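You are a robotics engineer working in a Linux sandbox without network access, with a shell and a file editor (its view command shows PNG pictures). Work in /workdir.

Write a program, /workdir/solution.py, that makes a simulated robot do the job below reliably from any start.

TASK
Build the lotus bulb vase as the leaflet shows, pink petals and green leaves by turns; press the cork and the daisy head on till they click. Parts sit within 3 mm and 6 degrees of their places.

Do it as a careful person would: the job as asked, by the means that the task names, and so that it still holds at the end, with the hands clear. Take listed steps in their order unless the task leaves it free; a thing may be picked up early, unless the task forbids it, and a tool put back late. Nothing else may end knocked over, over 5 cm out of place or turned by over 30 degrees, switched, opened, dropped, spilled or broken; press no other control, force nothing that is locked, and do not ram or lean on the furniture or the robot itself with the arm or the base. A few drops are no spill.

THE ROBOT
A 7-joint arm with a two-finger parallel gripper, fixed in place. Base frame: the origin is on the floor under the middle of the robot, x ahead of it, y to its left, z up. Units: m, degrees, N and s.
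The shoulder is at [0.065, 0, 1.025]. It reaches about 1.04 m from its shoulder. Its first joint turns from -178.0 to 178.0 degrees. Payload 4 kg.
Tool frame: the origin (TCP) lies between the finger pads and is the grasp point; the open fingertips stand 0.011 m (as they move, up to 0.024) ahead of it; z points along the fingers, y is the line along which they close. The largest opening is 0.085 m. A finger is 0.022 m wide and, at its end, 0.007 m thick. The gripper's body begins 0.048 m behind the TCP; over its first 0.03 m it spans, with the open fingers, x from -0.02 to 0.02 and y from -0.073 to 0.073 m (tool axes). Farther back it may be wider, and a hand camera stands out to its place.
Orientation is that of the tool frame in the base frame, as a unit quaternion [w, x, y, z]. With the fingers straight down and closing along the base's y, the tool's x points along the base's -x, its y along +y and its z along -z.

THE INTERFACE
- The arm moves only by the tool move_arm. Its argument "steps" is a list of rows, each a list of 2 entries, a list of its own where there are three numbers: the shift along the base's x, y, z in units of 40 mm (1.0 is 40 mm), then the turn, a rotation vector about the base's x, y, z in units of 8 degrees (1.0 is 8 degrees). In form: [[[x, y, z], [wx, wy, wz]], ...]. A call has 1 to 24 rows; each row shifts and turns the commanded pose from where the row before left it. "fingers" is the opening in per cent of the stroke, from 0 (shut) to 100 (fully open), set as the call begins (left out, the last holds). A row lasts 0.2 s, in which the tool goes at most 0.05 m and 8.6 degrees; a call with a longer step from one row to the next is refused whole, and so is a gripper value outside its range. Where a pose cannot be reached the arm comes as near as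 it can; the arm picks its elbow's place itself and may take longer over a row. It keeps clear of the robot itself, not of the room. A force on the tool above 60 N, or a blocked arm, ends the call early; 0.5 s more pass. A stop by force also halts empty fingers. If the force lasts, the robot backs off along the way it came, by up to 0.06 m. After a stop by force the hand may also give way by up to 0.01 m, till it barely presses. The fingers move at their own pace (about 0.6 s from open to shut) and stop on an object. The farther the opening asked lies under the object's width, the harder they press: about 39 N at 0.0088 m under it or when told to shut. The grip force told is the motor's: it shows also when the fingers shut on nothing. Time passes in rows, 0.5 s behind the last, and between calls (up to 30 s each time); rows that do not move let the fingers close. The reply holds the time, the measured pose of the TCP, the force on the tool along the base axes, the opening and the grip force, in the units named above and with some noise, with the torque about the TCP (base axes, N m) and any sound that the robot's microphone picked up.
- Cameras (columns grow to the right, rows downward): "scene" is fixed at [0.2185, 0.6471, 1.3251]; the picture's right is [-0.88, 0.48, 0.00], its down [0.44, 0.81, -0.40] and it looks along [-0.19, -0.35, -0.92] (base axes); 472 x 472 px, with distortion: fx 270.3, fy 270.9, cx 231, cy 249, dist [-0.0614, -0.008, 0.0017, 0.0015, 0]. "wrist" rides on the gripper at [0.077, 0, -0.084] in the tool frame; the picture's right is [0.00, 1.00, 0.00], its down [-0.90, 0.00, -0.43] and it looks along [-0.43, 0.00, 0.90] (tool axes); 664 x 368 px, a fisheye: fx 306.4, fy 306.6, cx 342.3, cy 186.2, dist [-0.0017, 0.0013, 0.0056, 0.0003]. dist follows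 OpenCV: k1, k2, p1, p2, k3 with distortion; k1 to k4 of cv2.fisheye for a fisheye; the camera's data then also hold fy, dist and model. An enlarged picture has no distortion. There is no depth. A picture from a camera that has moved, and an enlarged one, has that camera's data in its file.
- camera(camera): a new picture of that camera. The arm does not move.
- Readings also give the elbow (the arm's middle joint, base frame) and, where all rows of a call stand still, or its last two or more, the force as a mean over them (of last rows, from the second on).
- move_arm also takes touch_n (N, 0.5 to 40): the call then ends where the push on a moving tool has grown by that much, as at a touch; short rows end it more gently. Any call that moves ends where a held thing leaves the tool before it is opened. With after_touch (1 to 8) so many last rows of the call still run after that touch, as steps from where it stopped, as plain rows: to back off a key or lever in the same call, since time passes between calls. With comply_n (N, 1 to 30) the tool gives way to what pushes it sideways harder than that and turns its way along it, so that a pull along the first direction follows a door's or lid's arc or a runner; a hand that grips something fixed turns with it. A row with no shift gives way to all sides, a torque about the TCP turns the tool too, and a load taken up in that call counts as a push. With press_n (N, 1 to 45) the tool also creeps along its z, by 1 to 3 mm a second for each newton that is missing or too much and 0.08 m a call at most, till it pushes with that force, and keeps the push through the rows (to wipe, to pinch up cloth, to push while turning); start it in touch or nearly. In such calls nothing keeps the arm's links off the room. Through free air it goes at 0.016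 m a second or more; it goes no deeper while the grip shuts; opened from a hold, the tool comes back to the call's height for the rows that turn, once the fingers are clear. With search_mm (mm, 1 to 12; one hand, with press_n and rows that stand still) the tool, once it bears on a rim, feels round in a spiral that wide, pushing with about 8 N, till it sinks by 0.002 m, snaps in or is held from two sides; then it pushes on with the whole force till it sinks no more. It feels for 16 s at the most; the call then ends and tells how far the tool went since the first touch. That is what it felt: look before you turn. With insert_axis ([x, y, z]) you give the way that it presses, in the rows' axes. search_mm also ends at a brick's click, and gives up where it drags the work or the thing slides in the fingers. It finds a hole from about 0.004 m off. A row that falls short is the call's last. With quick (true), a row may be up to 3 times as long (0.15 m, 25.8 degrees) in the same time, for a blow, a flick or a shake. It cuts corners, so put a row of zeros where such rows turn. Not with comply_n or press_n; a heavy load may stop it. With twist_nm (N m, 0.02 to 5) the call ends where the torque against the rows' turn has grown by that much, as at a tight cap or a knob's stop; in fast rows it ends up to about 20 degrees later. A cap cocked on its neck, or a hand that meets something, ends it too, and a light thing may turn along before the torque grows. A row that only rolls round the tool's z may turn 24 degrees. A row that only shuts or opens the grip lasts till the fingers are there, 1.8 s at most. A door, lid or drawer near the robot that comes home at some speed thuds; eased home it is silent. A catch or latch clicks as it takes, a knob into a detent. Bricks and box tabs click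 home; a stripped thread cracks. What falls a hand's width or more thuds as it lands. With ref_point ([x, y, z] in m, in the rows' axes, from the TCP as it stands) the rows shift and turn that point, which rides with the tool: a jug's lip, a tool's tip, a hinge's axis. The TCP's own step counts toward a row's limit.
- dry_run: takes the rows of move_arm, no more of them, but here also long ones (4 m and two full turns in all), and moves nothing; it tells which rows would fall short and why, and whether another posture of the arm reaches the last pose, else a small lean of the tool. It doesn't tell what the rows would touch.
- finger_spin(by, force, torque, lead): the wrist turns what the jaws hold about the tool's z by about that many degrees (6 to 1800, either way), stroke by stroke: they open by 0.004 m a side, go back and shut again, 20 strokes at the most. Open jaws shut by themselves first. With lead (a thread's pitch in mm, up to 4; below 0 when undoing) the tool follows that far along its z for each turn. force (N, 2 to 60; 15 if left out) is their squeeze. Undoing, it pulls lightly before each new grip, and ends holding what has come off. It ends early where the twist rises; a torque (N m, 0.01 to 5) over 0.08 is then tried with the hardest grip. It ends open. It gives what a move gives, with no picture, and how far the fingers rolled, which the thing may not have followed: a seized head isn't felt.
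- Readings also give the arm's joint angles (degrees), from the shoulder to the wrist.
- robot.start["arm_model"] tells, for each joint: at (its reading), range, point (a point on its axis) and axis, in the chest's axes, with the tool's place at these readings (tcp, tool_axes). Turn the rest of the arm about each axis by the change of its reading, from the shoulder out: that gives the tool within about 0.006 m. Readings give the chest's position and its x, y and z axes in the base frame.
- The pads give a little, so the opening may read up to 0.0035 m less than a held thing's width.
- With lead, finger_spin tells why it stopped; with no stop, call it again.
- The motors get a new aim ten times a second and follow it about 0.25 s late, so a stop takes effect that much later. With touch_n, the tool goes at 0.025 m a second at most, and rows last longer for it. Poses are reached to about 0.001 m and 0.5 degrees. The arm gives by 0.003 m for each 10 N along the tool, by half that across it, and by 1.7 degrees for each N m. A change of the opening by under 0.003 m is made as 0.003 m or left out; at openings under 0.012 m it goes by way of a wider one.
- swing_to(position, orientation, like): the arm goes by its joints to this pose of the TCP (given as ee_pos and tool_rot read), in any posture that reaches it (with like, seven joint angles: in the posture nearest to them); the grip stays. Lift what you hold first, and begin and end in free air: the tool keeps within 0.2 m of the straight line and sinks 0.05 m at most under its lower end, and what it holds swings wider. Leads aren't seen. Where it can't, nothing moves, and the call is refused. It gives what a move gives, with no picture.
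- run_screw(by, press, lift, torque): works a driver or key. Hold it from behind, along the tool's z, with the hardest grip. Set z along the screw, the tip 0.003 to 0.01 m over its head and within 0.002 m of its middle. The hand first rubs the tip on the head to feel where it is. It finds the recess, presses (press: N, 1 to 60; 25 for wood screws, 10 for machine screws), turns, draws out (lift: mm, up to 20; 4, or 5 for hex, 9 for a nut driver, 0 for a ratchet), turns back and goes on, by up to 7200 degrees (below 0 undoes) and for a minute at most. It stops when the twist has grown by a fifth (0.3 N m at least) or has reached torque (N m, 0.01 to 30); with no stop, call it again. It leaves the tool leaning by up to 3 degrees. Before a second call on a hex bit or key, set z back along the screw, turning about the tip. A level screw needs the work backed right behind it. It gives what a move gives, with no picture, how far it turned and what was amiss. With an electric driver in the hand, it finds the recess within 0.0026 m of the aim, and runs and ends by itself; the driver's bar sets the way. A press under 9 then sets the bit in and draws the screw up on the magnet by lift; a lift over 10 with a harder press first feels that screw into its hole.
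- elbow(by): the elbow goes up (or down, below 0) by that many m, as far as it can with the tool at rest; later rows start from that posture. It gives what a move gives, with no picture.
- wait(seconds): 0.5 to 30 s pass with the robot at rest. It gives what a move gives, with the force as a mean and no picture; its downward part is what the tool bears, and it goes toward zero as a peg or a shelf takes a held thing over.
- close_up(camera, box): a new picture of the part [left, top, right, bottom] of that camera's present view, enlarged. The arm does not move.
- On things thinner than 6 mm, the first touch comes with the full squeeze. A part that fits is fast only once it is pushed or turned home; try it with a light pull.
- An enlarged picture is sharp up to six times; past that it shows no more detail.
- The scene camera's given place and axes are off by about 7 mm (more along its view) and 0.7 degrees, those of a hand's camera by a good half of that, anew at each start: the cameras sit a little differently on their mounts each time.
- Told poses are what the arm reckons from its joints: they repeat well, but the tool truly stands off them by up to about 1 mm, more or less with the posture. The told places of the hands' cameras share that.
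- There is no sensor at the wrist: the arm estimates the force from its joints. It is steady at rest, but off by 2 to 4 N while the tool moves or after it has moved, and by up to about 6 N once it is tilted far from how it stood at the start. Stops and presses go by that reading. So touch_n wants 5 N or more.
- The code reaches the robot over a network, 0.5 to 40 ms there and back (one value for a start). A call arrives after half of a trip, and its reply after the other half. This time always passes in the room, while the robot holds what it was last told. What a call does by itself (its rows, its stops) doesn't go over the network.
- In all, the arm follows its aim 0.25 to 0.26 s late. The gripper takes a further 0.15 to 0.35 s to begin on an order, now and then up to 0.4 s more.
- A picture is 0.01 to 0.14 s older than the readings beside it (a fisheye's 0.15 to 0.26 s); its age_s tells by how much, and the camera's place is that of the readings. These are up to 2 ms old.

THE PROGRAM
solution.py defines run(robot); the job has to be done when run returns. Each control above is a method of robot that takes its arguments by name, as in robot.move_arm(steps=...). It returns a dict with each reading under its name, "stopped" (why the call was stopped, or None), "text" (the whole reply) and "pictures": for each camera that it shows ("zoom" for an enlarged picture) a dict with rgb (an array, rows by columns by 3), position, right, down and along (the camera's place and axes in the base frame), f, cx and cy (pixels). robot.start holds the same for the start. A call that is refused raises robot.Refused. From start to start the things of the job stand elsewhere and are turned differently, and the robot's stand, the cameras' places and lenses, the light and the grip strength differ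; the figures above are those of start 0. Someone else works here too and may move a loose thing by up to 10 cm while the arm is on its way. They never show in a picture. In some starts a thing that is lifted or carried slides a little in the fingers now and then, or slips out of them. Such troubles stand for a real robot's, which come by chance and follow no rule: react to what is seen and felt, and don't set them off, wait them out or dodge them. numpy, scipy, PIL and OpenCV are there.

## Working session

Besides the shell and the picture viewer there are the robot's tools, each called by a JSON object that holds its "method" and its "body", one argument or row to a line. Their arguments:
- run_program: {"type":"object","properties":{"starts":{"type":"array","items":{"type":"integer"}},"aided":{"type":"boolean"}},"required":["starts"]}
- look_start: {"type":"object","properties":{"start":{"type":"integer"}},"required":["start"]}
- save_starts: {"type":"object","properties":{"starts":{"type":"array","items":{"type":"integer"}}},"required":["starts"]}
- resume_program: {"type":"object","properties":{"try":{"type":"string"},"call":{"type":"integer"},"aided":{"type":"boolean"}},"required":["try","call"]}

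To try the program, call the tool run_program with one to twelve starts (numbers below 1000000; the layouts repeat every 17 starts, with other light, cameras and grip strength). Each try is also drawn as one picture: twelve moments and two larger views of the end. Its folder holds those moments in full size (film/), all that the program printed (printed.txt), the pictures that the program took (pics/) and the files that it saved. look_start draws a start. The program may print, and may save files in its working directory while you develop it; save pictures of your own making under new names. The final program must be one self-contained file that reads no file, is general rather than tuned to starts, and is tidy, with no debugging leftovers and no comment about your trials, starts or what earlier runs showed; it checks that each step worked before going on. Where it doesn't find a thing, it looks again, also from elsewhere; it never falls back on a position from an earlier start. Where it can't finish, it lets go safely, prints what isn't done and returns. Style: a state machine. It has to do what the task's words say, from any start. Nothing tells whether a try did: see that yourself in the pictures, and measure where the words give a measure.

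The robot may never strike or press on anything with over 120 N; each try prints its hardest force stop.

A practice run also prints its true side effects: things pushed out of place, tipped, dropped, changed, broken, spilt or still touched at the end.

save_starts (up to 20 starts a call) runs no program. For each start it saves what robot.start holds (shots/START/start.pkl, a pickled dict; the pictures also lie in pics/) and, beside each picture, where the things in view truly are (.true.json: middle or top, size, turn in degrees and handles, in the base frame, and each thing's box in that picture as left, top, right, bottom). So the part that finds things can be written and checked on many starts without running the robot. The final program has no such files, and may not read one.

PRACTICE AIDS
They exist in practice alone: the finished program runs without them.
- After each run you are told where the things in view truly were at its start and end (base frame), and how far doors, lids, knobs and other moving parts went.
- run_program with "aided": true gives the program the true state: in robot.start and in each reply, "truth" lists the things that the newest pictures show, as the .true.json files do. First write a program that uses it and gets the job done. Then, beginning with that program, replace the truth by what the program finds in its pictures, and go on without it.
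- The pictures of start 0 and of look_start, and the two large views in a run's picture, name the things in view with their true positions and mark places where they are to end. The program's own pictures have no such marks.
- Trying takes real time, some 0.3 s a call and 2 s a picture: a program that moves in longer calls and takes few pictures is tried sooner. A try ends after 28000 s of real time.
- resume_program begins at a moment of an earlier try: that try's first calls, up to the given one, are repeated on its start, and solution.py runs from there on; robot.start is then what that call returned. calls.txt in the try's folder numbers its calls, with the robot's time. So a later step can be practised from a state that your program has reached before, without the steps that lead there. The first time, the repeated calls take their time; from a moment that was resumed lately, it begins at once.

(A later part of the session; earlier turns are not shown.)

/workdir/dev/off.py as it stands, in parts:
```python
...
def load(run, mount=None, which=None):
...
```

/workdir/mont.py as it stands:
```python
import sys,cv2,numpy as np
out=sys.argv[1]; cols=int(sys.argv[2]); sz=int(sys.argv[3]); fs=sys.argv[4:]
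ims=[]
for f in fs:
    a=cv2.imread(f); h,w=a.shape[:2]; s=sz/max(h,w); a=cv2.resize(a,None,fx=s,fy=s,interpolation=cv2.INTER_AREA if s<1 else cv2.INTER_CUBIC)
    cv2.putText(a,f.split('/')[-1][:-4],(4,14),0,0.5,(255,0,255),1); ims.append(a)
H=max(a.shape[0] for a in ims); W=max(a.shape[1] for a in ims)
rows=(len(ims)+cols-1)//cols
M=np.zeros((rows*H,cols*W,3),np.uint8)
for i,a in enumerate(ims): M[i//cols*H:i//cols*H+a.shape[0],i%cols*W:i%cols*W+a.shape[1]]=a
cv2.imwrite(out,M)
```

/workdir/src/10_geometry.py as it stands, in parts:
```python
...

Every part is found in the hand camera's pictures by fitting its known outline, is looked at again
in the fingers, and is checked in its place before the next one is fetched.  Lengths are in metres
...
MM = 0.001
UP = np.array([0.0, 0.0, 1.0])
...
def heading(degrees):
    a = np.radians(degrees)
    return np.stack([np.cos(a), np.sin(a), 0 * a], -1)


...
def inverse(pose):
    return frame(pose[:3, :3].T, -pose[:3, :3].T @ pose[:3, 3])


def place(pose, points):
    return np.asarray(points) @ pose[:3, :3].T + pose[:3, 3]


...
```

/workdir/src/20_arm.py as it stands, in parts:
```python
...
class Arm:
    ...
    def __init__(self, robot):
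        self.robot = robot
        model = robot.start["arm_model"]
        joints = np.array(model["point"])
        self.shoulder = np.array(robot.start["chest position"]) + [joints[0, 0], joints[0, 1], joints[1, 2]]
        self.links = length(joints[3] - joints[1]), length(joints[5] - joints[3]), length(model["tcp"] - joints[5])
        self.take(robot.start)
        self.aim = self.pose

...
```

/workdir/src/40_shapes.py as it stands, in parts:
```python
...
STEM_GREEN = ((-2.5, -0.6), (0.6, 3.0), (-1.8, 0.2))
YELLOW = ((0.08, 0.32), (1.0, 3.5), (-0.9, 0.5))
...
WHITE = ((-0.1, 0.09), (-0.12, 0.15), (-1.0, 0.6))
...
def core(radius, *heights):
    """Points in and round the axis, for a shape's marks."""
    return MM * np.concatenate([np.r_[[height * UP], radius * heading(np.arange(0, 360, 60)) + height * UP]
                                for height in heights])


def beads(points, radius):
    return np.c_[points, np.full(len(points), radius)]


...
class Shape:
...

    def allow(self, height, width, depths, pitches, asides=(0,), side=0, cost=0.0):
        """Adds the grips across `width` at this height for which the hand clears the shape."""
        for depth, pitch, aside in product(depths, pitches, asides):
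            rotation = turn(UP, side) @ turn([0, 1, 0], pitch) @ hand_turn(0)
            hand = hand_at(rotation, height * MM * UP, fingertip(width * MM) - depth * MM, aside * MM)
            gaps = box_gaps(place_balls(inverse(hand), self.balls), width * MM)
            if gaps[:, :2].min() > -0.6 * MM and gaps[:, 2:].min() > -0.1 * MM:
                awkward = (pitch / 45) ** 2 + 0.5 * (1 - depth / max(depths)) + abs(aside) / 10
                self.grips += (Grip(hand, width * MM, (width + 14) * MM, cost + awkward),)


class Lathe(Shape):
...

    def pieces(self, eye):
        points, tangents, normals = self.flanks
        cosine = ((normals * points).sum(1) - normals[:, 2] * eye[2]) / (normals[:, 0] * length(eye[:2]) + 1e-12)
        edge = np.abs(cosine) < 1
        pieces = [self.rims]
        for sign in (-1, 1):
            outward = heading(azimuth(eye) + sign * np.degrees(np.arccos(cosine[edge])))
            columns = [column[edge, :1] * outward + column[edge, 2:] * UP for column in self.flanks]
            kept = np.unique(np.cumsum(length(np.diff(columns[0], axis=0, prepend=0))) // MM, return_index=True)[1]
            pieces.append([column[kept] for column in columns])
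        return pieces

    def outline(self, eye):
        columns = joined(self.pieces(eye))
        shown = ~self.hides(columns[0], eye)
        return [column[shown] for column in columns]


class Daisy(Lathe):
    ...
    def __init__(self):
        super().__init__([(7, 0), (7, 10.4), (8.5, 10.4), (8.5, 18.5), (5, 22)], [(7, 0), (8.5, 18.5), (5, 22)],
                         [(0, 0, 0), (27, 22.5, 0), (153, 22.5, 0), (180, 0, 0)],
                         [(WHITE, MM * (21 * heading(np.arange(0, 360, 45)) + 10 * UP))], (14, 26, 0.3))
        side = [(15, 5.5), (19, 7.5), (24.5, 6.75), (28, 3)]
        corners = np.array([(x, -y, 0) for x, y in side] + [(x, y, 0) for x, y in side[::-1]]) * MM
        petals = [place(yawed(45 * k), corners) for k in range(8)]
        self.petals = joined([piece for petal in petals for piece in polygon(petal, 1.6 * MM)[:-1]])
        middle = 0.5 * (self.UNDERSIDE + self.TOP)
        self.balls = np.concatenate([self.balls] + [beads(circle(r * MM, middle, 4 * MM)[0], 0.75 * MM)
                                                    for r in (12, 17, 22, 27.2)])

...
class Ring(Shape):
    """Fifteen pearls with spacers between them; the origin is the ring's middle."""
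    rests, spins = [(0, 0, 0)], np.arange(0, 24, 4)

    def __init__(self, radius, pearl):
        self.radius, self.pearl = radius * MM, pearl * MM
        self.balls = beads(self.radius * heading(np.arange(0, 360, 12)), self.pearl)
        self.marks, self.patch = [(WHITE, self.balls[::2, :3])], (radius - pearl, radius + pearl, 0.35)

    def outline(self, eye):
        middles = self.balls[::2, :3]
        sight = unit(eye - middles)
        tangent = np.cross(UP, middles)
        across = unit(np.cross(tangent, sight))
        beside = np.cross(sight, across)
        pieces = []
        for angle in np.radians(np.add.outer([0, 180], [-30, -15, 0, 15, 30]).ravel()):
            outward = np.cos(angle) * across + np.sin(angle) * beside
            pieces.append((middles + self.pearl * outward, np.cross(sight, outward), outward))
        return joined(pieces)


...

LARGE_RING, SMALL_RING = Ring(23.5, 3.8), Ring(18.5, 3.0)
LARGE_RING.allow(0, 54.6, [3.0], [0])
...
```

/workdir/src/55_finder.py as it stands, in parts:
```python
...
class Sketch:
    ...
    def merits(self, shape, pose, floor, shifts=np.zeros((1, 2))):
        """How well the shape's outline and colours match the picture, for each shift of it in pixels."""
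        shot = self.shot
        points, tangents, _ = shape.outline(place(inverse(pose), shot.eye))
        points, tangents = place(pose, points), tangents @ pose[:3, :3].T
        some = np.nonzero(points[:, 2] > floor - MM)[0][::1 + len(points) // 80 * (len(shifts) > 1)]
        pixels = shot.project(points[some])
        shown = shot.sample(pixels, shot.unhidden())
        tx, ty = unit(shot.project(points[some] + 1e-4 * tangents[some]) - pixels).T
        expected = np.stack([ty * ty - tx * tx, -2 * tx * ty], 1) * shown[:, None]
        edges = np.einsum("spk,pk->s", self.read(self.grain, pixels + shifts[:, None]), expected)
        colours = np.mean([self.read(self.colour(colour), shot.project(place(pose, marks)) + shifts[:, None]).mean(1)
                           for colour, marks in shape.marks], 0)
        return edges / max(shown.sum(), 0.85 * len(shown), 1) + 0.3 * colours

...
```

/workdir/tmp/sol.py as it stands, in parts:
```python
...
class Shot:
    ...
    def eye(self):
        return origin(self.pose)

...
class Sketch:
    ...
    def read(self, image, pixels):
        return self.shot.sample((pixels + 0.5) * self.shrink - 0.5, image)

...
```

```bash
cd /workdir; cat dev/hooks.py dev/off.py dev/parts_off.py dev/survey_test.py; cat build.sh; ls runs; ls dev; cat dev/stick_test.py 2>/dev/null | head -100
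```

```text
# ---- dev hooks
import pickle, sys
np.set_printoptions(precision=2, suppress=True, linewidth=200)
_N = [0]
def _plain(o):
    return dict(rgb=o.rgb, fisheye=o.fisheye, focal=o.focal, centre=o.centre, hand=o.hand, opening=o.opening, mount=o.camera.mount,
                lens={k: v for k, v in o.camera.lens.items()} if o.fisheye else None)
_init = Shot.__init__
def _new(self, camera, picture):
    _init(self, camera, picture); _N[0] += 1; self.n = _N[0]
    d = _plain(self); d['rgb'] = cv2.imencode('.png', self.rgb)[1]
    if d['lens']: d['lens']['rgb'] = d['lens']['rgb'].shape
    pickle.dump(d, open('shot%03d.pkl' % self.n, 'wb'))
Shot.__init__ = _new
def overlay(shot, items, name):
    im = shot.rgb[:, :, ::-1].copy()
    for shape, pose in items:
        for u in shot.project(place(pose, shot.outline(shape, pose)[0])):
            cv2.circle(im, tuple(np.round(u * 16).astype(int).tolist()), 14, (255, 255, 0), -1, cv2.LINE_AA, 4)
    cv2.imwrite('o%03d_%s.jpg' % (shot.n, name), im)
# offline helpers: load saved shots as Shot objects
import sys, glob, pickle, types, time
src = ''.join(open(f).read() for f in sorted(glob.glob('/workdir/src/*.py')))
open('/workdir/tmp/sol.py', 'w').write(src); sys.path.insert(0, '/workdir/tmp')
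from sol import *
import sol
np.set_printoptions(precision=2, suppress=True, linewidth=200)
class FakeCam(Camera):
    def __init__(s, mount): s.mount = mount; s.lens = None
def load(run, mount=None, which=None):
    cam = FakeCam(mount); shots = {}
    for f in sorted(glob.glob(run + '/shot*.pkl')):
        n = int(f[-7:-4])
        d = pickle.load(open(f, 'rb'))
        if d['lens']: cam.lens = d['lens']
        if which is not None and n not in which: continue
        s = Shot.__new__(Shot); s.rgb = cv2.imdecode(d['rgb'], 1); s.n = n
        s.camera = cam if mount is not None else FakeCam(d['mount']); s.camera.lens = cam.lens
        s.image = cv2.GaussianBlur(s.rgb.astype(np.float32), (0, 0), 0.9); s.size = np.array(s.rgb.shape[1::-1])
        for k in ('fisheye', 'focal', 'centre', 'hand', 'opening'): setattr(s, k, d[k])
        s.extra = d; s.mask = None; shots[n] = s
    return shots
def draw(shot, items, im=None, col=(255, 255, 0), screen=None):
    im = shot.rgb[:, :, ::-1].copy() if im is None else im
    for shape, pose in items:
        for u in shot.project(place(pose, shot.outline(shape, pose, screen)[0])):
            cv2.circle(im, tuple(np.round(u * 16).astype(int).tolist()), 12, col, -1, cv2.LINE_AA, 4)
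    return im
def mont(ims, cols, size, out='/workdir/tmp/m.png', labels=None):
    ims = [np.clip(a, 0, 255).astype(np.uint8) for a in ims]; ims = [a if a.ndim == 3 else cv2.cvtColor(a, cv2.COLOR_GRAY2BGR) for a in ims]
    ims = [cv2.resize(a, None, fx=size / max(a.shape[:2]), fy=size / max(a.shape[:2]), interpolation=cv2.INTER_AREA) for a in ims]
    H = max(a.shape[0] for a in ims); W = max(a.shape[1] for a in ims); M = np.zeros(((len(ims) + cols - 1) // cols * H, cols * W, 3), np.uint8)
    for i, a in enumerate(ims):
        if labels: cv2.putText(a, str(labels[i]), (4, 14), 0, .5, (255, 0, 255), 1)
        M[i // cols * H:i // cols * H + a.shape[0], i % cols * W:i % cols * W + a.shape[1]] = a
    cv2.imwrite(out, M)
from off import *
runs=sorted(glob.glob('runs/016_*'))+['runs/015_start22']
if len(sys.argv)>1: runs=[r for r in runs if r[-2:] in sys.argv[1:]]
for r in runs:
    T,D,M,sh=pickle.load(open(r+'/truth.pkl','rb')); S=load(r,M); B,L,w=pickle.load(open(r+'/fixed.pkl','rb'))
    sc=Scene(); sc.disc.pose=D; sc.table=D[2,3]-.02; sc.leaflet.pose=L.pose
    for b,q in zip(sc.boards,B): b.pose=q.pose
    K=[Sketch(S[n],sc,w) for n in range(9,15)]; t0=time.time(); out=r[-2:]; done=set(); ims=[k.shot.rgb[:,:,::-1].copy() for k in K]
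    for p in sorted(sc.parts,key=lambda p:p.name!='bulb'):
        if p.name in done: continue
        done.add(p.name); t1=time.time()
        F=sorted([(f,i) for i,k in enumerate(K) for f in k.sightings(p)],key=lambda f:-f[0].merit); n=len(F)
        mid=p.shape.marks[0][1].mean(0); kept=[]
        for f,i in F:
            if all(length(place(f.pose,mid)-place(g.pose,mid))>.025 for g,_ in kept): kept.append((f,i))
        same=[q for q in sc.parts if q.name==p.name]; out+=f' |{p.name[:5]}'
        for q,(f,i) in zip(same,kept):
            q.pose=f.pose; b=q.balls(); c=place(f.pose,[0,0,.5*((p.shape.balls[:,2]+p.shape.balls[:,3]).max()+(p.shape.balls[:,2]-p.shape.balls[:,3]).min())])
            e=min([(length(c-t['centre'])*1000,abs(tilt_of(f.pose)-t['tilt'])) for t in T if p.name.split()[0] in t['name'] and 'board' not in t['name']]+[(99,0)])
            draw(K[i].shot,[(p.shape,f.pose)],ims[i])
            if len(same)==1 or e[0]>3 or f.merit<.75: out+=f' {f.merit:.2f}'+(f'(E{e[0]:.0f},{e[1]:.0f})' if e[0]>3 or e[1]>4 else '')
        if len(kept)<len(same): out+=' MISSING'
        if len(kept)>len(same): out+=f' x{kept[len(same)][0].merit:.2f}'
    print(out,'%.0fs'%(time.time()-t0),flush=True)
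    if len(sys.argv)>1: cv2.imwrite(f'tmp/p{r[-2:]}.png',np.vstack([np.hstack(ims[2:4]),np.hstack(ims[4:])]))
def run(robot):
    arm = Arm(robot); cam = Camera(arm); sc = Scene(); pl = Planner(arm, cam, sc); sc.table = .76
    truth = {}
    def note(r):
        for t in r.get('truth', []): truth[(t['name'], tuple(np.round(t['centre'], 2)))] = t
    class Spy:
        def __getattr__(s, k):
            f = getattr(robot, k)
            if not callable(f): return f
            def g(**kw):
                r = f(**kw); note(r); return r
            return g
    note(robot.start); arm.robot = Spy()
    t = [t for t in robot.start['truth'] if 'disc' in t['name']][0]
    D = yawed(t['yaw'], t['centre'][:2] + [.78]); az = azimuth(origin(D) - arm.shoulder)
    arm.raise_elbow()
    for b in (45, az + 22, az - 25):
        pl.travel(frame(hand_turn(b, tipped(b + 180, 30)), (arm.shoulder + .47 * heading(b)) * [1, 1, 0] + 1.12 * UP)); arm.rest(); cam.wide()
    print(np.array(arm.posture(arm.pose)[1:]), arm.joints, [t['name'] for t in truth.values()][14:])
    sc.disc.pose = D; sc.leaflet.pose = yawed(-45, origin(D) + .125 * heading(45) - .02 * UP)
    shots = []; S = []
    for k in range(5):
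        pl.travel(pl.viewpoint(origin(D), .24, 33, [s.eye for s in shots], (sc.disc,))); arm.rest()
        s = cam.zoom(origin(D), .075); p, sup = fit(Disc(), D, [s], (9, 9, 9, 3, 3, 3), reaches=(7, 5, 3, 1.5, .5, .3)); shots.append(s); S.append(p)
    D = cam.calibrate(shots, S); m = inverse(NOMINAL_MOUNT) @ cam.mount
    print('mount', origin(m) * 1000, np.degrees(turn_of(m[:3, :3])), origin(D) * 1000)
    B = [t for t in truth.values() if 'petal board' in t['name']][0]; P = yawed(B['yaw'], B['centre'][:2] + [.79])
    B = [t for t in truth.values() if 'trimmings' in t['name']][0]; T = yawed(B['yaw'], B['centre'][:2] + [.77])
    eyes = []
    for X, slant in [(origin(P), 25), (origin(P), 25)] + [(place(T, [x, y, 0]), 15) for x, y in ((-.08, -.08), (.08, -.08), (.08, .14), (-.08, .14))]:
        pl.travel(pl.viewpoint(X, .36, slant, eyes if len(eyes) < 2 else [])); arm.rest(); eyes.append(cam.zoom(X, .15).eye)
    pickle.dump((list(truth.values()), D, cam.mount, arm.shoulder), open('truth.pkl', 'wb'))
#!/bin/bash
# build.sh [dev files...]  -> solution.py
cd /workdir; cat src/*.py "$@" > solution.py; python3 -m py_compile solution.py
002_start1
003_start5
004_start5
005_start5
006_start1
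008_start1
009_start1
009_start14
010_start0
010_start9
011_start13
012_start3
013_start1
014_start5
015_start22
016_start17
016_start18
016_start19
016_start20
016_start23
016_start24
016_start25
016_start27
016_start28
016_start30
016_start31
016_start33
hooks.py
off.py
parts_off.py
survey_test.py
```

View /workdir/start0/pics/000_scene.png

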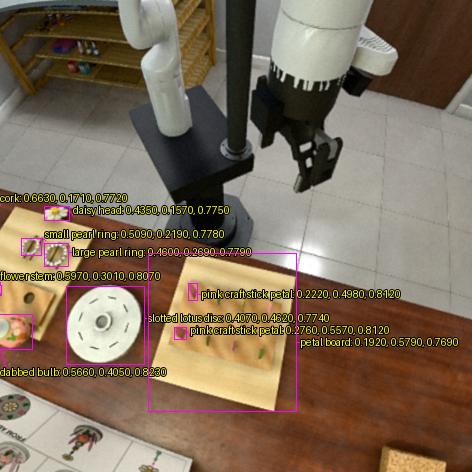

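View /workdir/runs/009_start1/ringS.png

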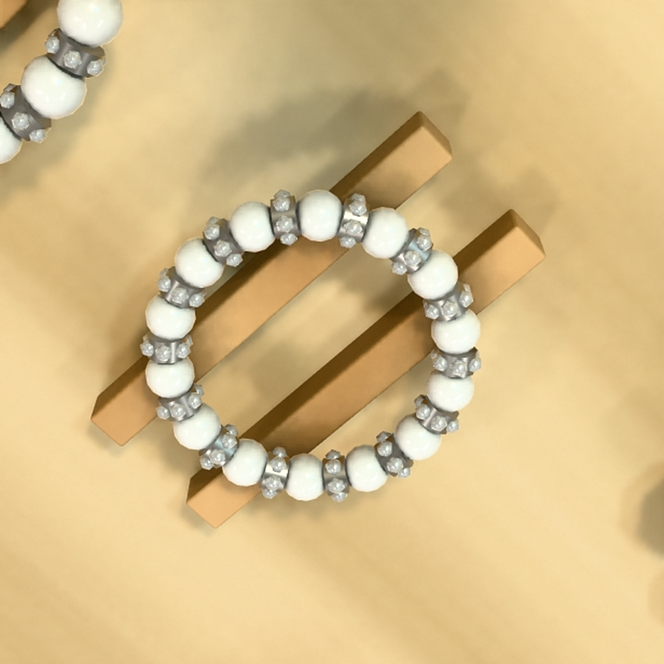

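```bash
cd /workdir; python3 - <<'E'
import re
s=open('src/40_shapes.py').read()
s=s.replace('''    """Fifteen pearls with spacers between them; the origin is the ring's middle."""
    rests, spins = [(0, 0, 0)], np.arange(0, 24, 4)

    def __init__(self, radius, pearl):
        self.radius, self.pearl = radius * MM, pearl * MM
        self.balls = beads(self.radius * heading(np.arange(0, 360, 12)), self.pearl)''','''    """Pearls with spacers between them; the origin is the ring's middle."""
    rests, spins = [(0, 0, 0)], np.arange(0, 25, 4)

    def __init__(self, radius, pearl, count):
        self.radius, self.pearl = radius * MM, pearl * MM
        self.balls = beads(self.radius * heading(np.linspace(0, 360, 2 * count, endpoint=False)), self.pearl)''')
s=s.replace("Ring(23.5, 3.8), Ring(18.5, 3.0)","Ring(23.5, 3.8, 15), Ring(18.5, 3.0, 14)")
s=s.replace("[(WHITE, MM * (21 * heading(np.arange(0, 360, 45)) + 10 * UP))], (14, 26, 0.3))","[(WHITE, MM * (21 * heading(np.arange(0, 360, 45)) + 10 * UP)), (YELLOW, core(4, 20))], (14, 26, 0.3))")
open('src/40_shapes.py','w').write(s)
E
(python3 dev/parts_off.py 17 23 19 > tmp/a.txt &  python3 dev/parts_off.py 18 27 30 > tmp/b.txt; wait); sleep 5; cat tmp/a.txt tmp/b.txt; ls runs/009_start1 runs/013_start1 | head -80
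```

```text
17 |bulb 0.99 |large 1.06 x0.35 |small 1.05 x0.43 |cork 0.97 x0.59 |petal 1.08(E4,0) |leaf x0.66 |stem 0.78 x0.40 |daisy 0.86 x0.37 34s
19 |bulb 0.92 x0.22 |large 1.07 x0.33 |small 1.02 x0.37 |cork 0.95 x0.54 |petal 1.09(E5,0) |leaf x0.60 |stem 0.82 x0.41 |daisy 0.99 x0.33 23s
23 |bulb 0.91 |large 1.07 x0.56 |small 1.06 x0.64 |cork 0.90 x0.59 |petal |leaf x0.59 |stem 0.84 x0.30 |daisy 0.93 x0.29 25s
18 |bulb 0.83 |large 1.06 x0.33 |small 1.01 x0.37 |cork 1.02 x0.63 |petal |leaf x0.65 |stem 0.83 x0.50 |daisy 1.03(E1,180) x0.32 32s
27 |bulb 0.80 |large 1.08 x0.30 |small 1.05 x0.37 |cork 0.91 x0.60 |petal 1.08(E4,0) |leaf x0.51 |stem 0.76 x0.42 |daisy 1.03(E1,180) x0.34 22s
30 |bulb 0.83 x0.35 |large 1.08 x0.33 |small 1.04 x0.72 |cork 0.89 x0.61 |petal 1.09(E4,0) x0.37 |leaf x0.54 |stem 0.90 x0.52 |daisy 1.00 x0.34 28s
runs/009_start1:
bulb0.pkl
bulb0.png
bulb1.pkl
bulb1.png
bulb2.pkl
bulb2.png
calls.txt
cork0.pkl
cork0.png
cork1.pkl
cork1.png
cork2.pkl
cork2.png
daisy0.pkl
daisy0.png
daisy1.pkl
daisy1.png
daisy2.pkl
daisy2.png
film
film.png
leaf0.pkl
leaf0.png
petal0.pkl
petal0.png
petal1.pkl
petal1.png
pics
printed.txt
ringL.pkl
ringL.png
ringS.pkl
ringS.png
solution.py
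stem0.pkl
stem0.png
stem1.pkl
stem1.png
stem2.pkl
stem2.png

runs/013_start1:
calls.txt
film
film.png
o006_pick.jpg
o007_hover.jpg
o008_in.jpg
o009_pick.jpg
o010_hover.jpg
o011_in.jpg
o012_pick.jpg
o013_hover.jpg
o014_in.jpg
o015_pick.jpg
o016_hover.jpg
o017_in.jpg
o018_pick.jpg
o019_hover.jpg
o020_in.jpg
o021_pick.jpg
o022_hover.jpg
o023_in.jpg
o024_pick.jpg
o025_hover.jpg
o026_in.jpg
o027_pick.jpg
o028_hover.jpg
o029_in.jpg
pics
printed.txt
shot001.pkl
shot002.pkl
shot003.pkl
shot004.pkl
shot005.pkl
shot006.pkl
shot007.pkl
shot008.pkl
```

```bash
cd /workdir; python3 mont.py tmp/m.png 4 400 runs/009_start1/daisy0.png runs/009_start1/daisy1.png runs/009_start1/daisy2.png runs/009_start1/stem1.png runs/009_start1/cork0.png runs/009_start1/cork1.png runs/009_start1/bulb0.png runs/009_start1/bulb2.png; ls runs/010_start0
```

```text
calls.txt
d00.pkl
d00.png
d01.pkl
d01.png
d02.pkl
d02.png
d03.pkl
d03.png
d04.pkl
d04.png
d05.pkl
d05.png
d06.pkl
d06.png
d07.pkl
d07.png
d08.pkl
d08.png
d09.pkl
d09.png
d10.pkl
d10.png
d11.pkl
d11.png
d12.pkl
d12.png
d13.pkl
d13.png
f000.pkl
f000.png
f020.pkl
f020.png
f060.pkl
f060.png
f100.pkl
f100.png
film
film.png
hand0.pkl
hand0.png
hand1.pkl
hand1.png
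hand2.pkl
hand2.png
hand3.pkl
hand3.png
pics
printed.txt
solution.py
```

View /workdir/tmp/m.png

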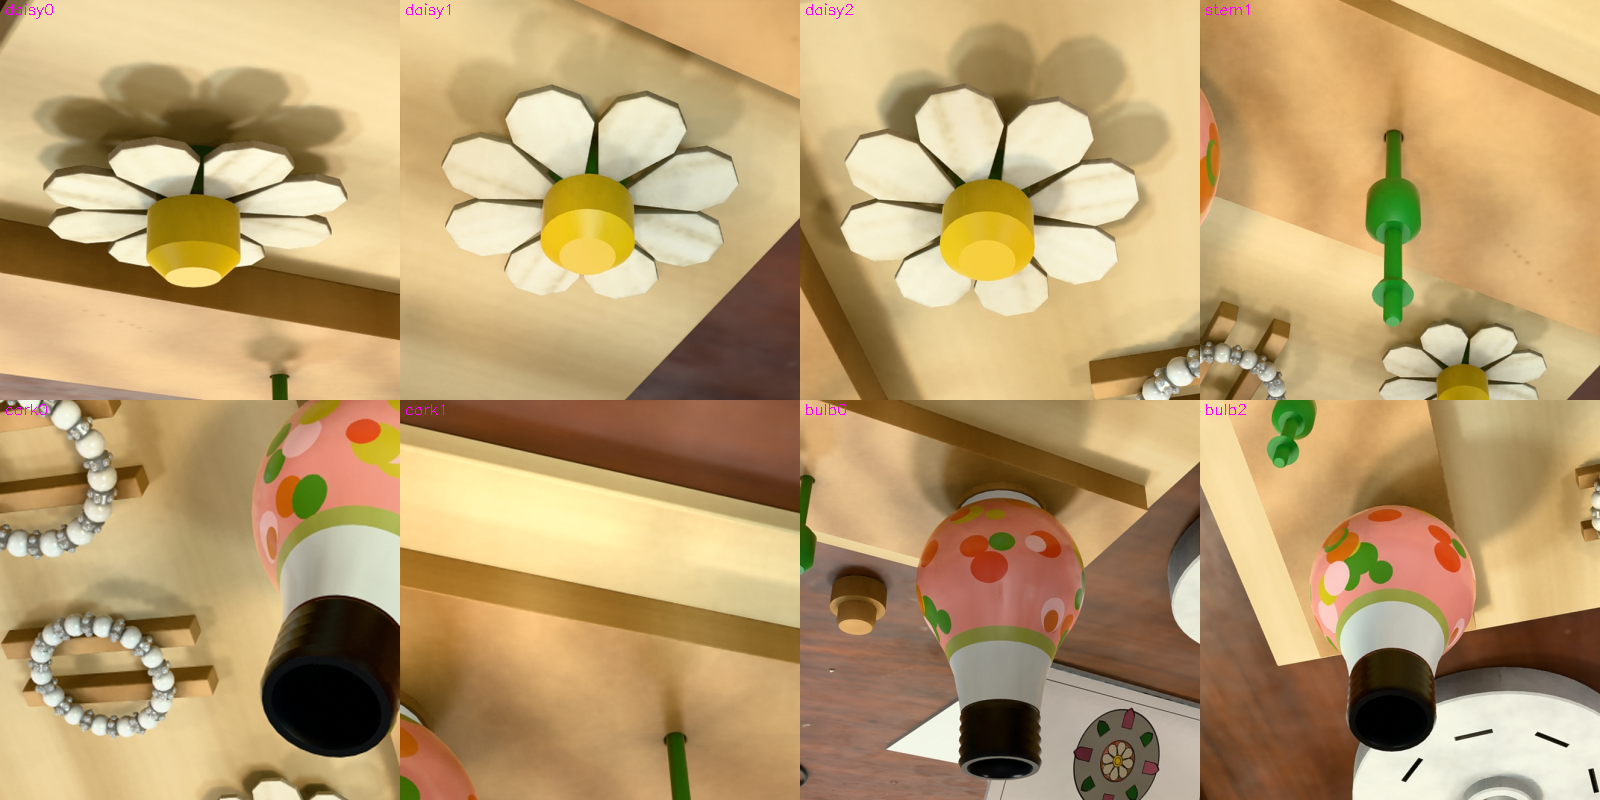

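```bash
cd /workdir; python3 - <<'E'
s=open('src/40_shapes.py').read()
s=s.replace('''    def allow(self, height''','''    def marks_from(self, eye):
        return self.marks

    def allow(self, height''')
s=s.replace('''    def pieces(self, eye):
        points, tangents, outwards = self.petals''','''    def marks_from(self, eye):
        return self.marks if eye[2] > self.TOP else [self.marks[0], (STEM_GREEN, core(4, 2))]

    def pieces(self, eye):
        points, tangents, outwards = self.petals''')
open('src/40_shapes.py','w').write(s)
s=open('src/55_finder.py').read()
s=s.replace('''        points, tangents, _ = shape.outline(place(inverse(pose), shot.eye))
''','''        eye = place(inverse(pose), shot.eye)
        points, tangents, _ = shape.outline(eye)
''').replace("for colour, marks in shape.marks], 0)","for colour, marks in shape.marks_from(eye)], 0)")
open('src/55_finder.py','w').write(s)
import glob,pickle,json,numpy as np
for f in sorted(glob.glob('shots/*/start.pkl'),key=lambda f:int(f.split('/')[1])):
    d=pickle.load(open(f,'rb')); p=np.array(d['ee_pos']); 
    T=[t for g in glob.glob(f[:-9]+'pics/*.true.json') for t in (lambda j: j if isinstance(j,list) else j.get('things',j))(json.load(open(g))) if 'disc' in t['name']]
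    c=T[0]['centre'] if T else None
    print(f.split('/')[1],p.round(2),round(np.degrees(np.arctan2(p[1],p[0]-.06))),c and (round(np.degrees(np.arctan2(c[1],c[0]-.06))),round(np.hypot(c[0]-.06,c[1]),2),c[2]), np.round(d['pictures']['scene']['position'],2))
print(d.keys())
E
python3 dev/parts_off.py 18 27 17; head -c 1500 runs/013_start1/calls.txt; grep -n -i "touch\|search" runs/013_start1/printed.txt | head -8
```

```text
0 [0.03 0.45 1.02] 94 (53, np.float64(0.58), 0.774) [0.22 0.65 1.33]
1 [0.31 0.34 1.08] 54 (52, np.float64(0.52), 0.774) [ 0.4  -0.49  1.49]
2 [0.2  0.32 1.11] 67 (46, np.float64(0.57), 0.774) [0.05 0.65 1.33]
3 [0.23 0.4  1.06] 66 (33, np.float64(0.58), 0.774) [ 0.22 -0.64  1.33]
4 [0.23 0.3  1.11] 60 (53, np.float64(0.59), 0.774) [0.4  0.65 1.49]
5 [0.47 0.28 1.06] 34 (37, np.float64(0.56), 0.774) [ 0.4  -0.64  1.33]
6 [ 0.47 -0.05  1.02] -7 (36, np.float64(0.5), 0.774) [0.22 0.65 1.33]
7 [0.24 0.39 1.04] 65 (34, np.float64(0.64), 0.774) [0.4  0.65 1.49]
8 [0.08 0.46 1.04] 88 (47, np.float64(0.54), 0.774) [ 0.4  -0.49  1.49]
9 [0.42 0.08 1.1 ] 12 (48, np.float64(0.46), 0.774) [ 0.4  -0.49  1.49]
10 [0.46 0.06 1.07] 8 (47, np.float64(0.51), 0.774) [ 0.4  -0.64  1.49]
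11 [0.43 0.3  1.03] 40 (38, np.float64(0.55), 0.774) [0.4  0.64 1.49]
12 [0.32 0.33 1.05] 52 (36, np.float64(0.5), 0.774) [ 0.4  -0.64  1.49]
13 [0.27 0.37 1.03] 60 (47, np.float64(0.58), 0.774) [0.4  0.65 1.33]
14 [0.21 0.41 1.09] 70 (47, np.float64(0.49), 0.774) [ 0.4  -0.49  1.49]
15 [0.46 0.06 1.02] 8 (38, np.float64(0.63), 0.774) [ 0.22 -0.64  1.49]
16 [0.45 0.07 1.1 ] 11 (37, np.float64(0.56), 0.774) [0.05 0.5  1.49]
17 [0.45 0.1  1.08] 14 (53, np.float64(0.58), 0.774) [0.22 0.5  1.48]
18 [0.09 0.45 1.06] 86 (52, np.float64(0.52), 0.774) [0.4  0.5  1.33]
19 [0.26 0.38 1.03] 62 (46, np.float64(0.57), 0.774) [0.4  0.5  1.33]
34 [0.5  0.05 1.  ] 6 (53, np.float64(0.58), 0.774) [0.22 0.5  1.48]
35 [0.44 0.11 1.11] 16 (52, np.float64(0.52), 0.774) [0.4  0.64 1.33]
36 [0.02 0.46 1.01] 94 (46, np.float64(0.57), 0.774) [ 0.4  -0.49  1.49]
dict_keys(['stopped', 'text', 'time', 'ee_pos', 'tool_rot', 'ft_force', 'torque', 'grip_width', 'grasp_force', 'joint angles', 'elbow', 'chest position', 'chest axes', 'pictures', 'arm_model'])
17 |bulb 0.99 |large 1.06 x0.35 |small 1.05 x0.43 |cork 0.97 x0.59 |petal 1.08(E4,0) |leaf x0.66 |stem 0.78 x0.40 |daisy 0.86 x0.37 25s
18 |bulb 0.83 |large 1.06 x0.33 |small 1.01 x0.37 |cork 1.02 x0.63 |petal |leaf x0.65 |stem 0.83 x0.50 |daisy 1.02 x0.32 25s
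27 |bulb 0.80 |large 1.08 x0.30 |small 1.05 x0.37 |cork 0.91 x0.60 |petal 1.08(E4,0) |leaf x0.51 |stem 0.76 x0.42 |daisy 0.99 x0.34 21s
1 0.8 s elbow
2 3.8 s move_arm
3 3.8 s close_up
4 6.8 s move_arm
5 6.9 s close_up
6 10.9 s move_arm
7 10.9 s close_up
8 14.9 s move_arm
9 14.9 s close_up
10 18.0 s move_arm
11 18.0 s close_up
12 19.9 s move_arm
13 24.0 s move_arm
14 24.1 s close_up
15 25.7 s move_arm
16 26.4 s move_arm
17 27.9 s move_arm
18 29.0 s move_arm
19 33.5 s move_arm
20 34.5 s wait
21 34.6 s close_up
22 35.4 s move_arm
23 36.4 s move_arm
24 38.4 s move_arm
25 38.5 s close_up
26 40.1 s move_arm
27 41.6 s move_arm
28 45.9 s move_arm
29 46.0 s close_up
30 47.6 s move_arm
31 49.1 s move_arm
32 50.4 s move_arm
33 54.9 s move_arm
34 55.9 s wait
35 56.0 s close_up
36 56.8 s move_arm
37 57.5 s move_arm
38 58.2 s move_arm
39 59.0 s move_arm
40 59.7 s move_arm
41 60.4 s move_arm
42 61.2 s move_arm
43 61.9 s move_arm
44 62.6 s move_arm
45 63.4 s move_arm
46 64.1 s move_arm
47 65.0 s move_arm
48 66.8 s move_arm
49 66.8 s close_up
50 68.4 s move_arm
51 69.8 s move_arm
52 74.1 s move_arm
53 74.1 s close_up
54 75.7 s move_arm
55 76.5 s move_arm
56 77.2 s move_arm
57 78.9 s move_arm
58 80.2 s move_arm
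59 85.6 s move_arm
60 88.1 s move_arm
61 89.1 s wait
62 89.2 s close_up
63 90.0 s move_arm
64 90.7 s move_arm
65 91.5 s move_arm
66 92.2 s move_arm
67 92.9 s move_arm
68 93.8 s move_arm
69 95.8 s move_arm
70 95.9 s close_up
71 97.5 s move_arm
72 98.8 s move_arm
73 104.2 s move_arm
74 106.7 s move_arm
75 106.7 s close_up
76 108.3 s move_arm
77 109.0 s move_arm
78 109.8 s move_arm
79 110.5 s move_arm
80 111.2 s move_arm
817:    search [ -0.17   0.18 -14.17] stopped in row 2: it sank and bears again, or is held from two sides; the commanded pose is now the measured one time: 177.4
```

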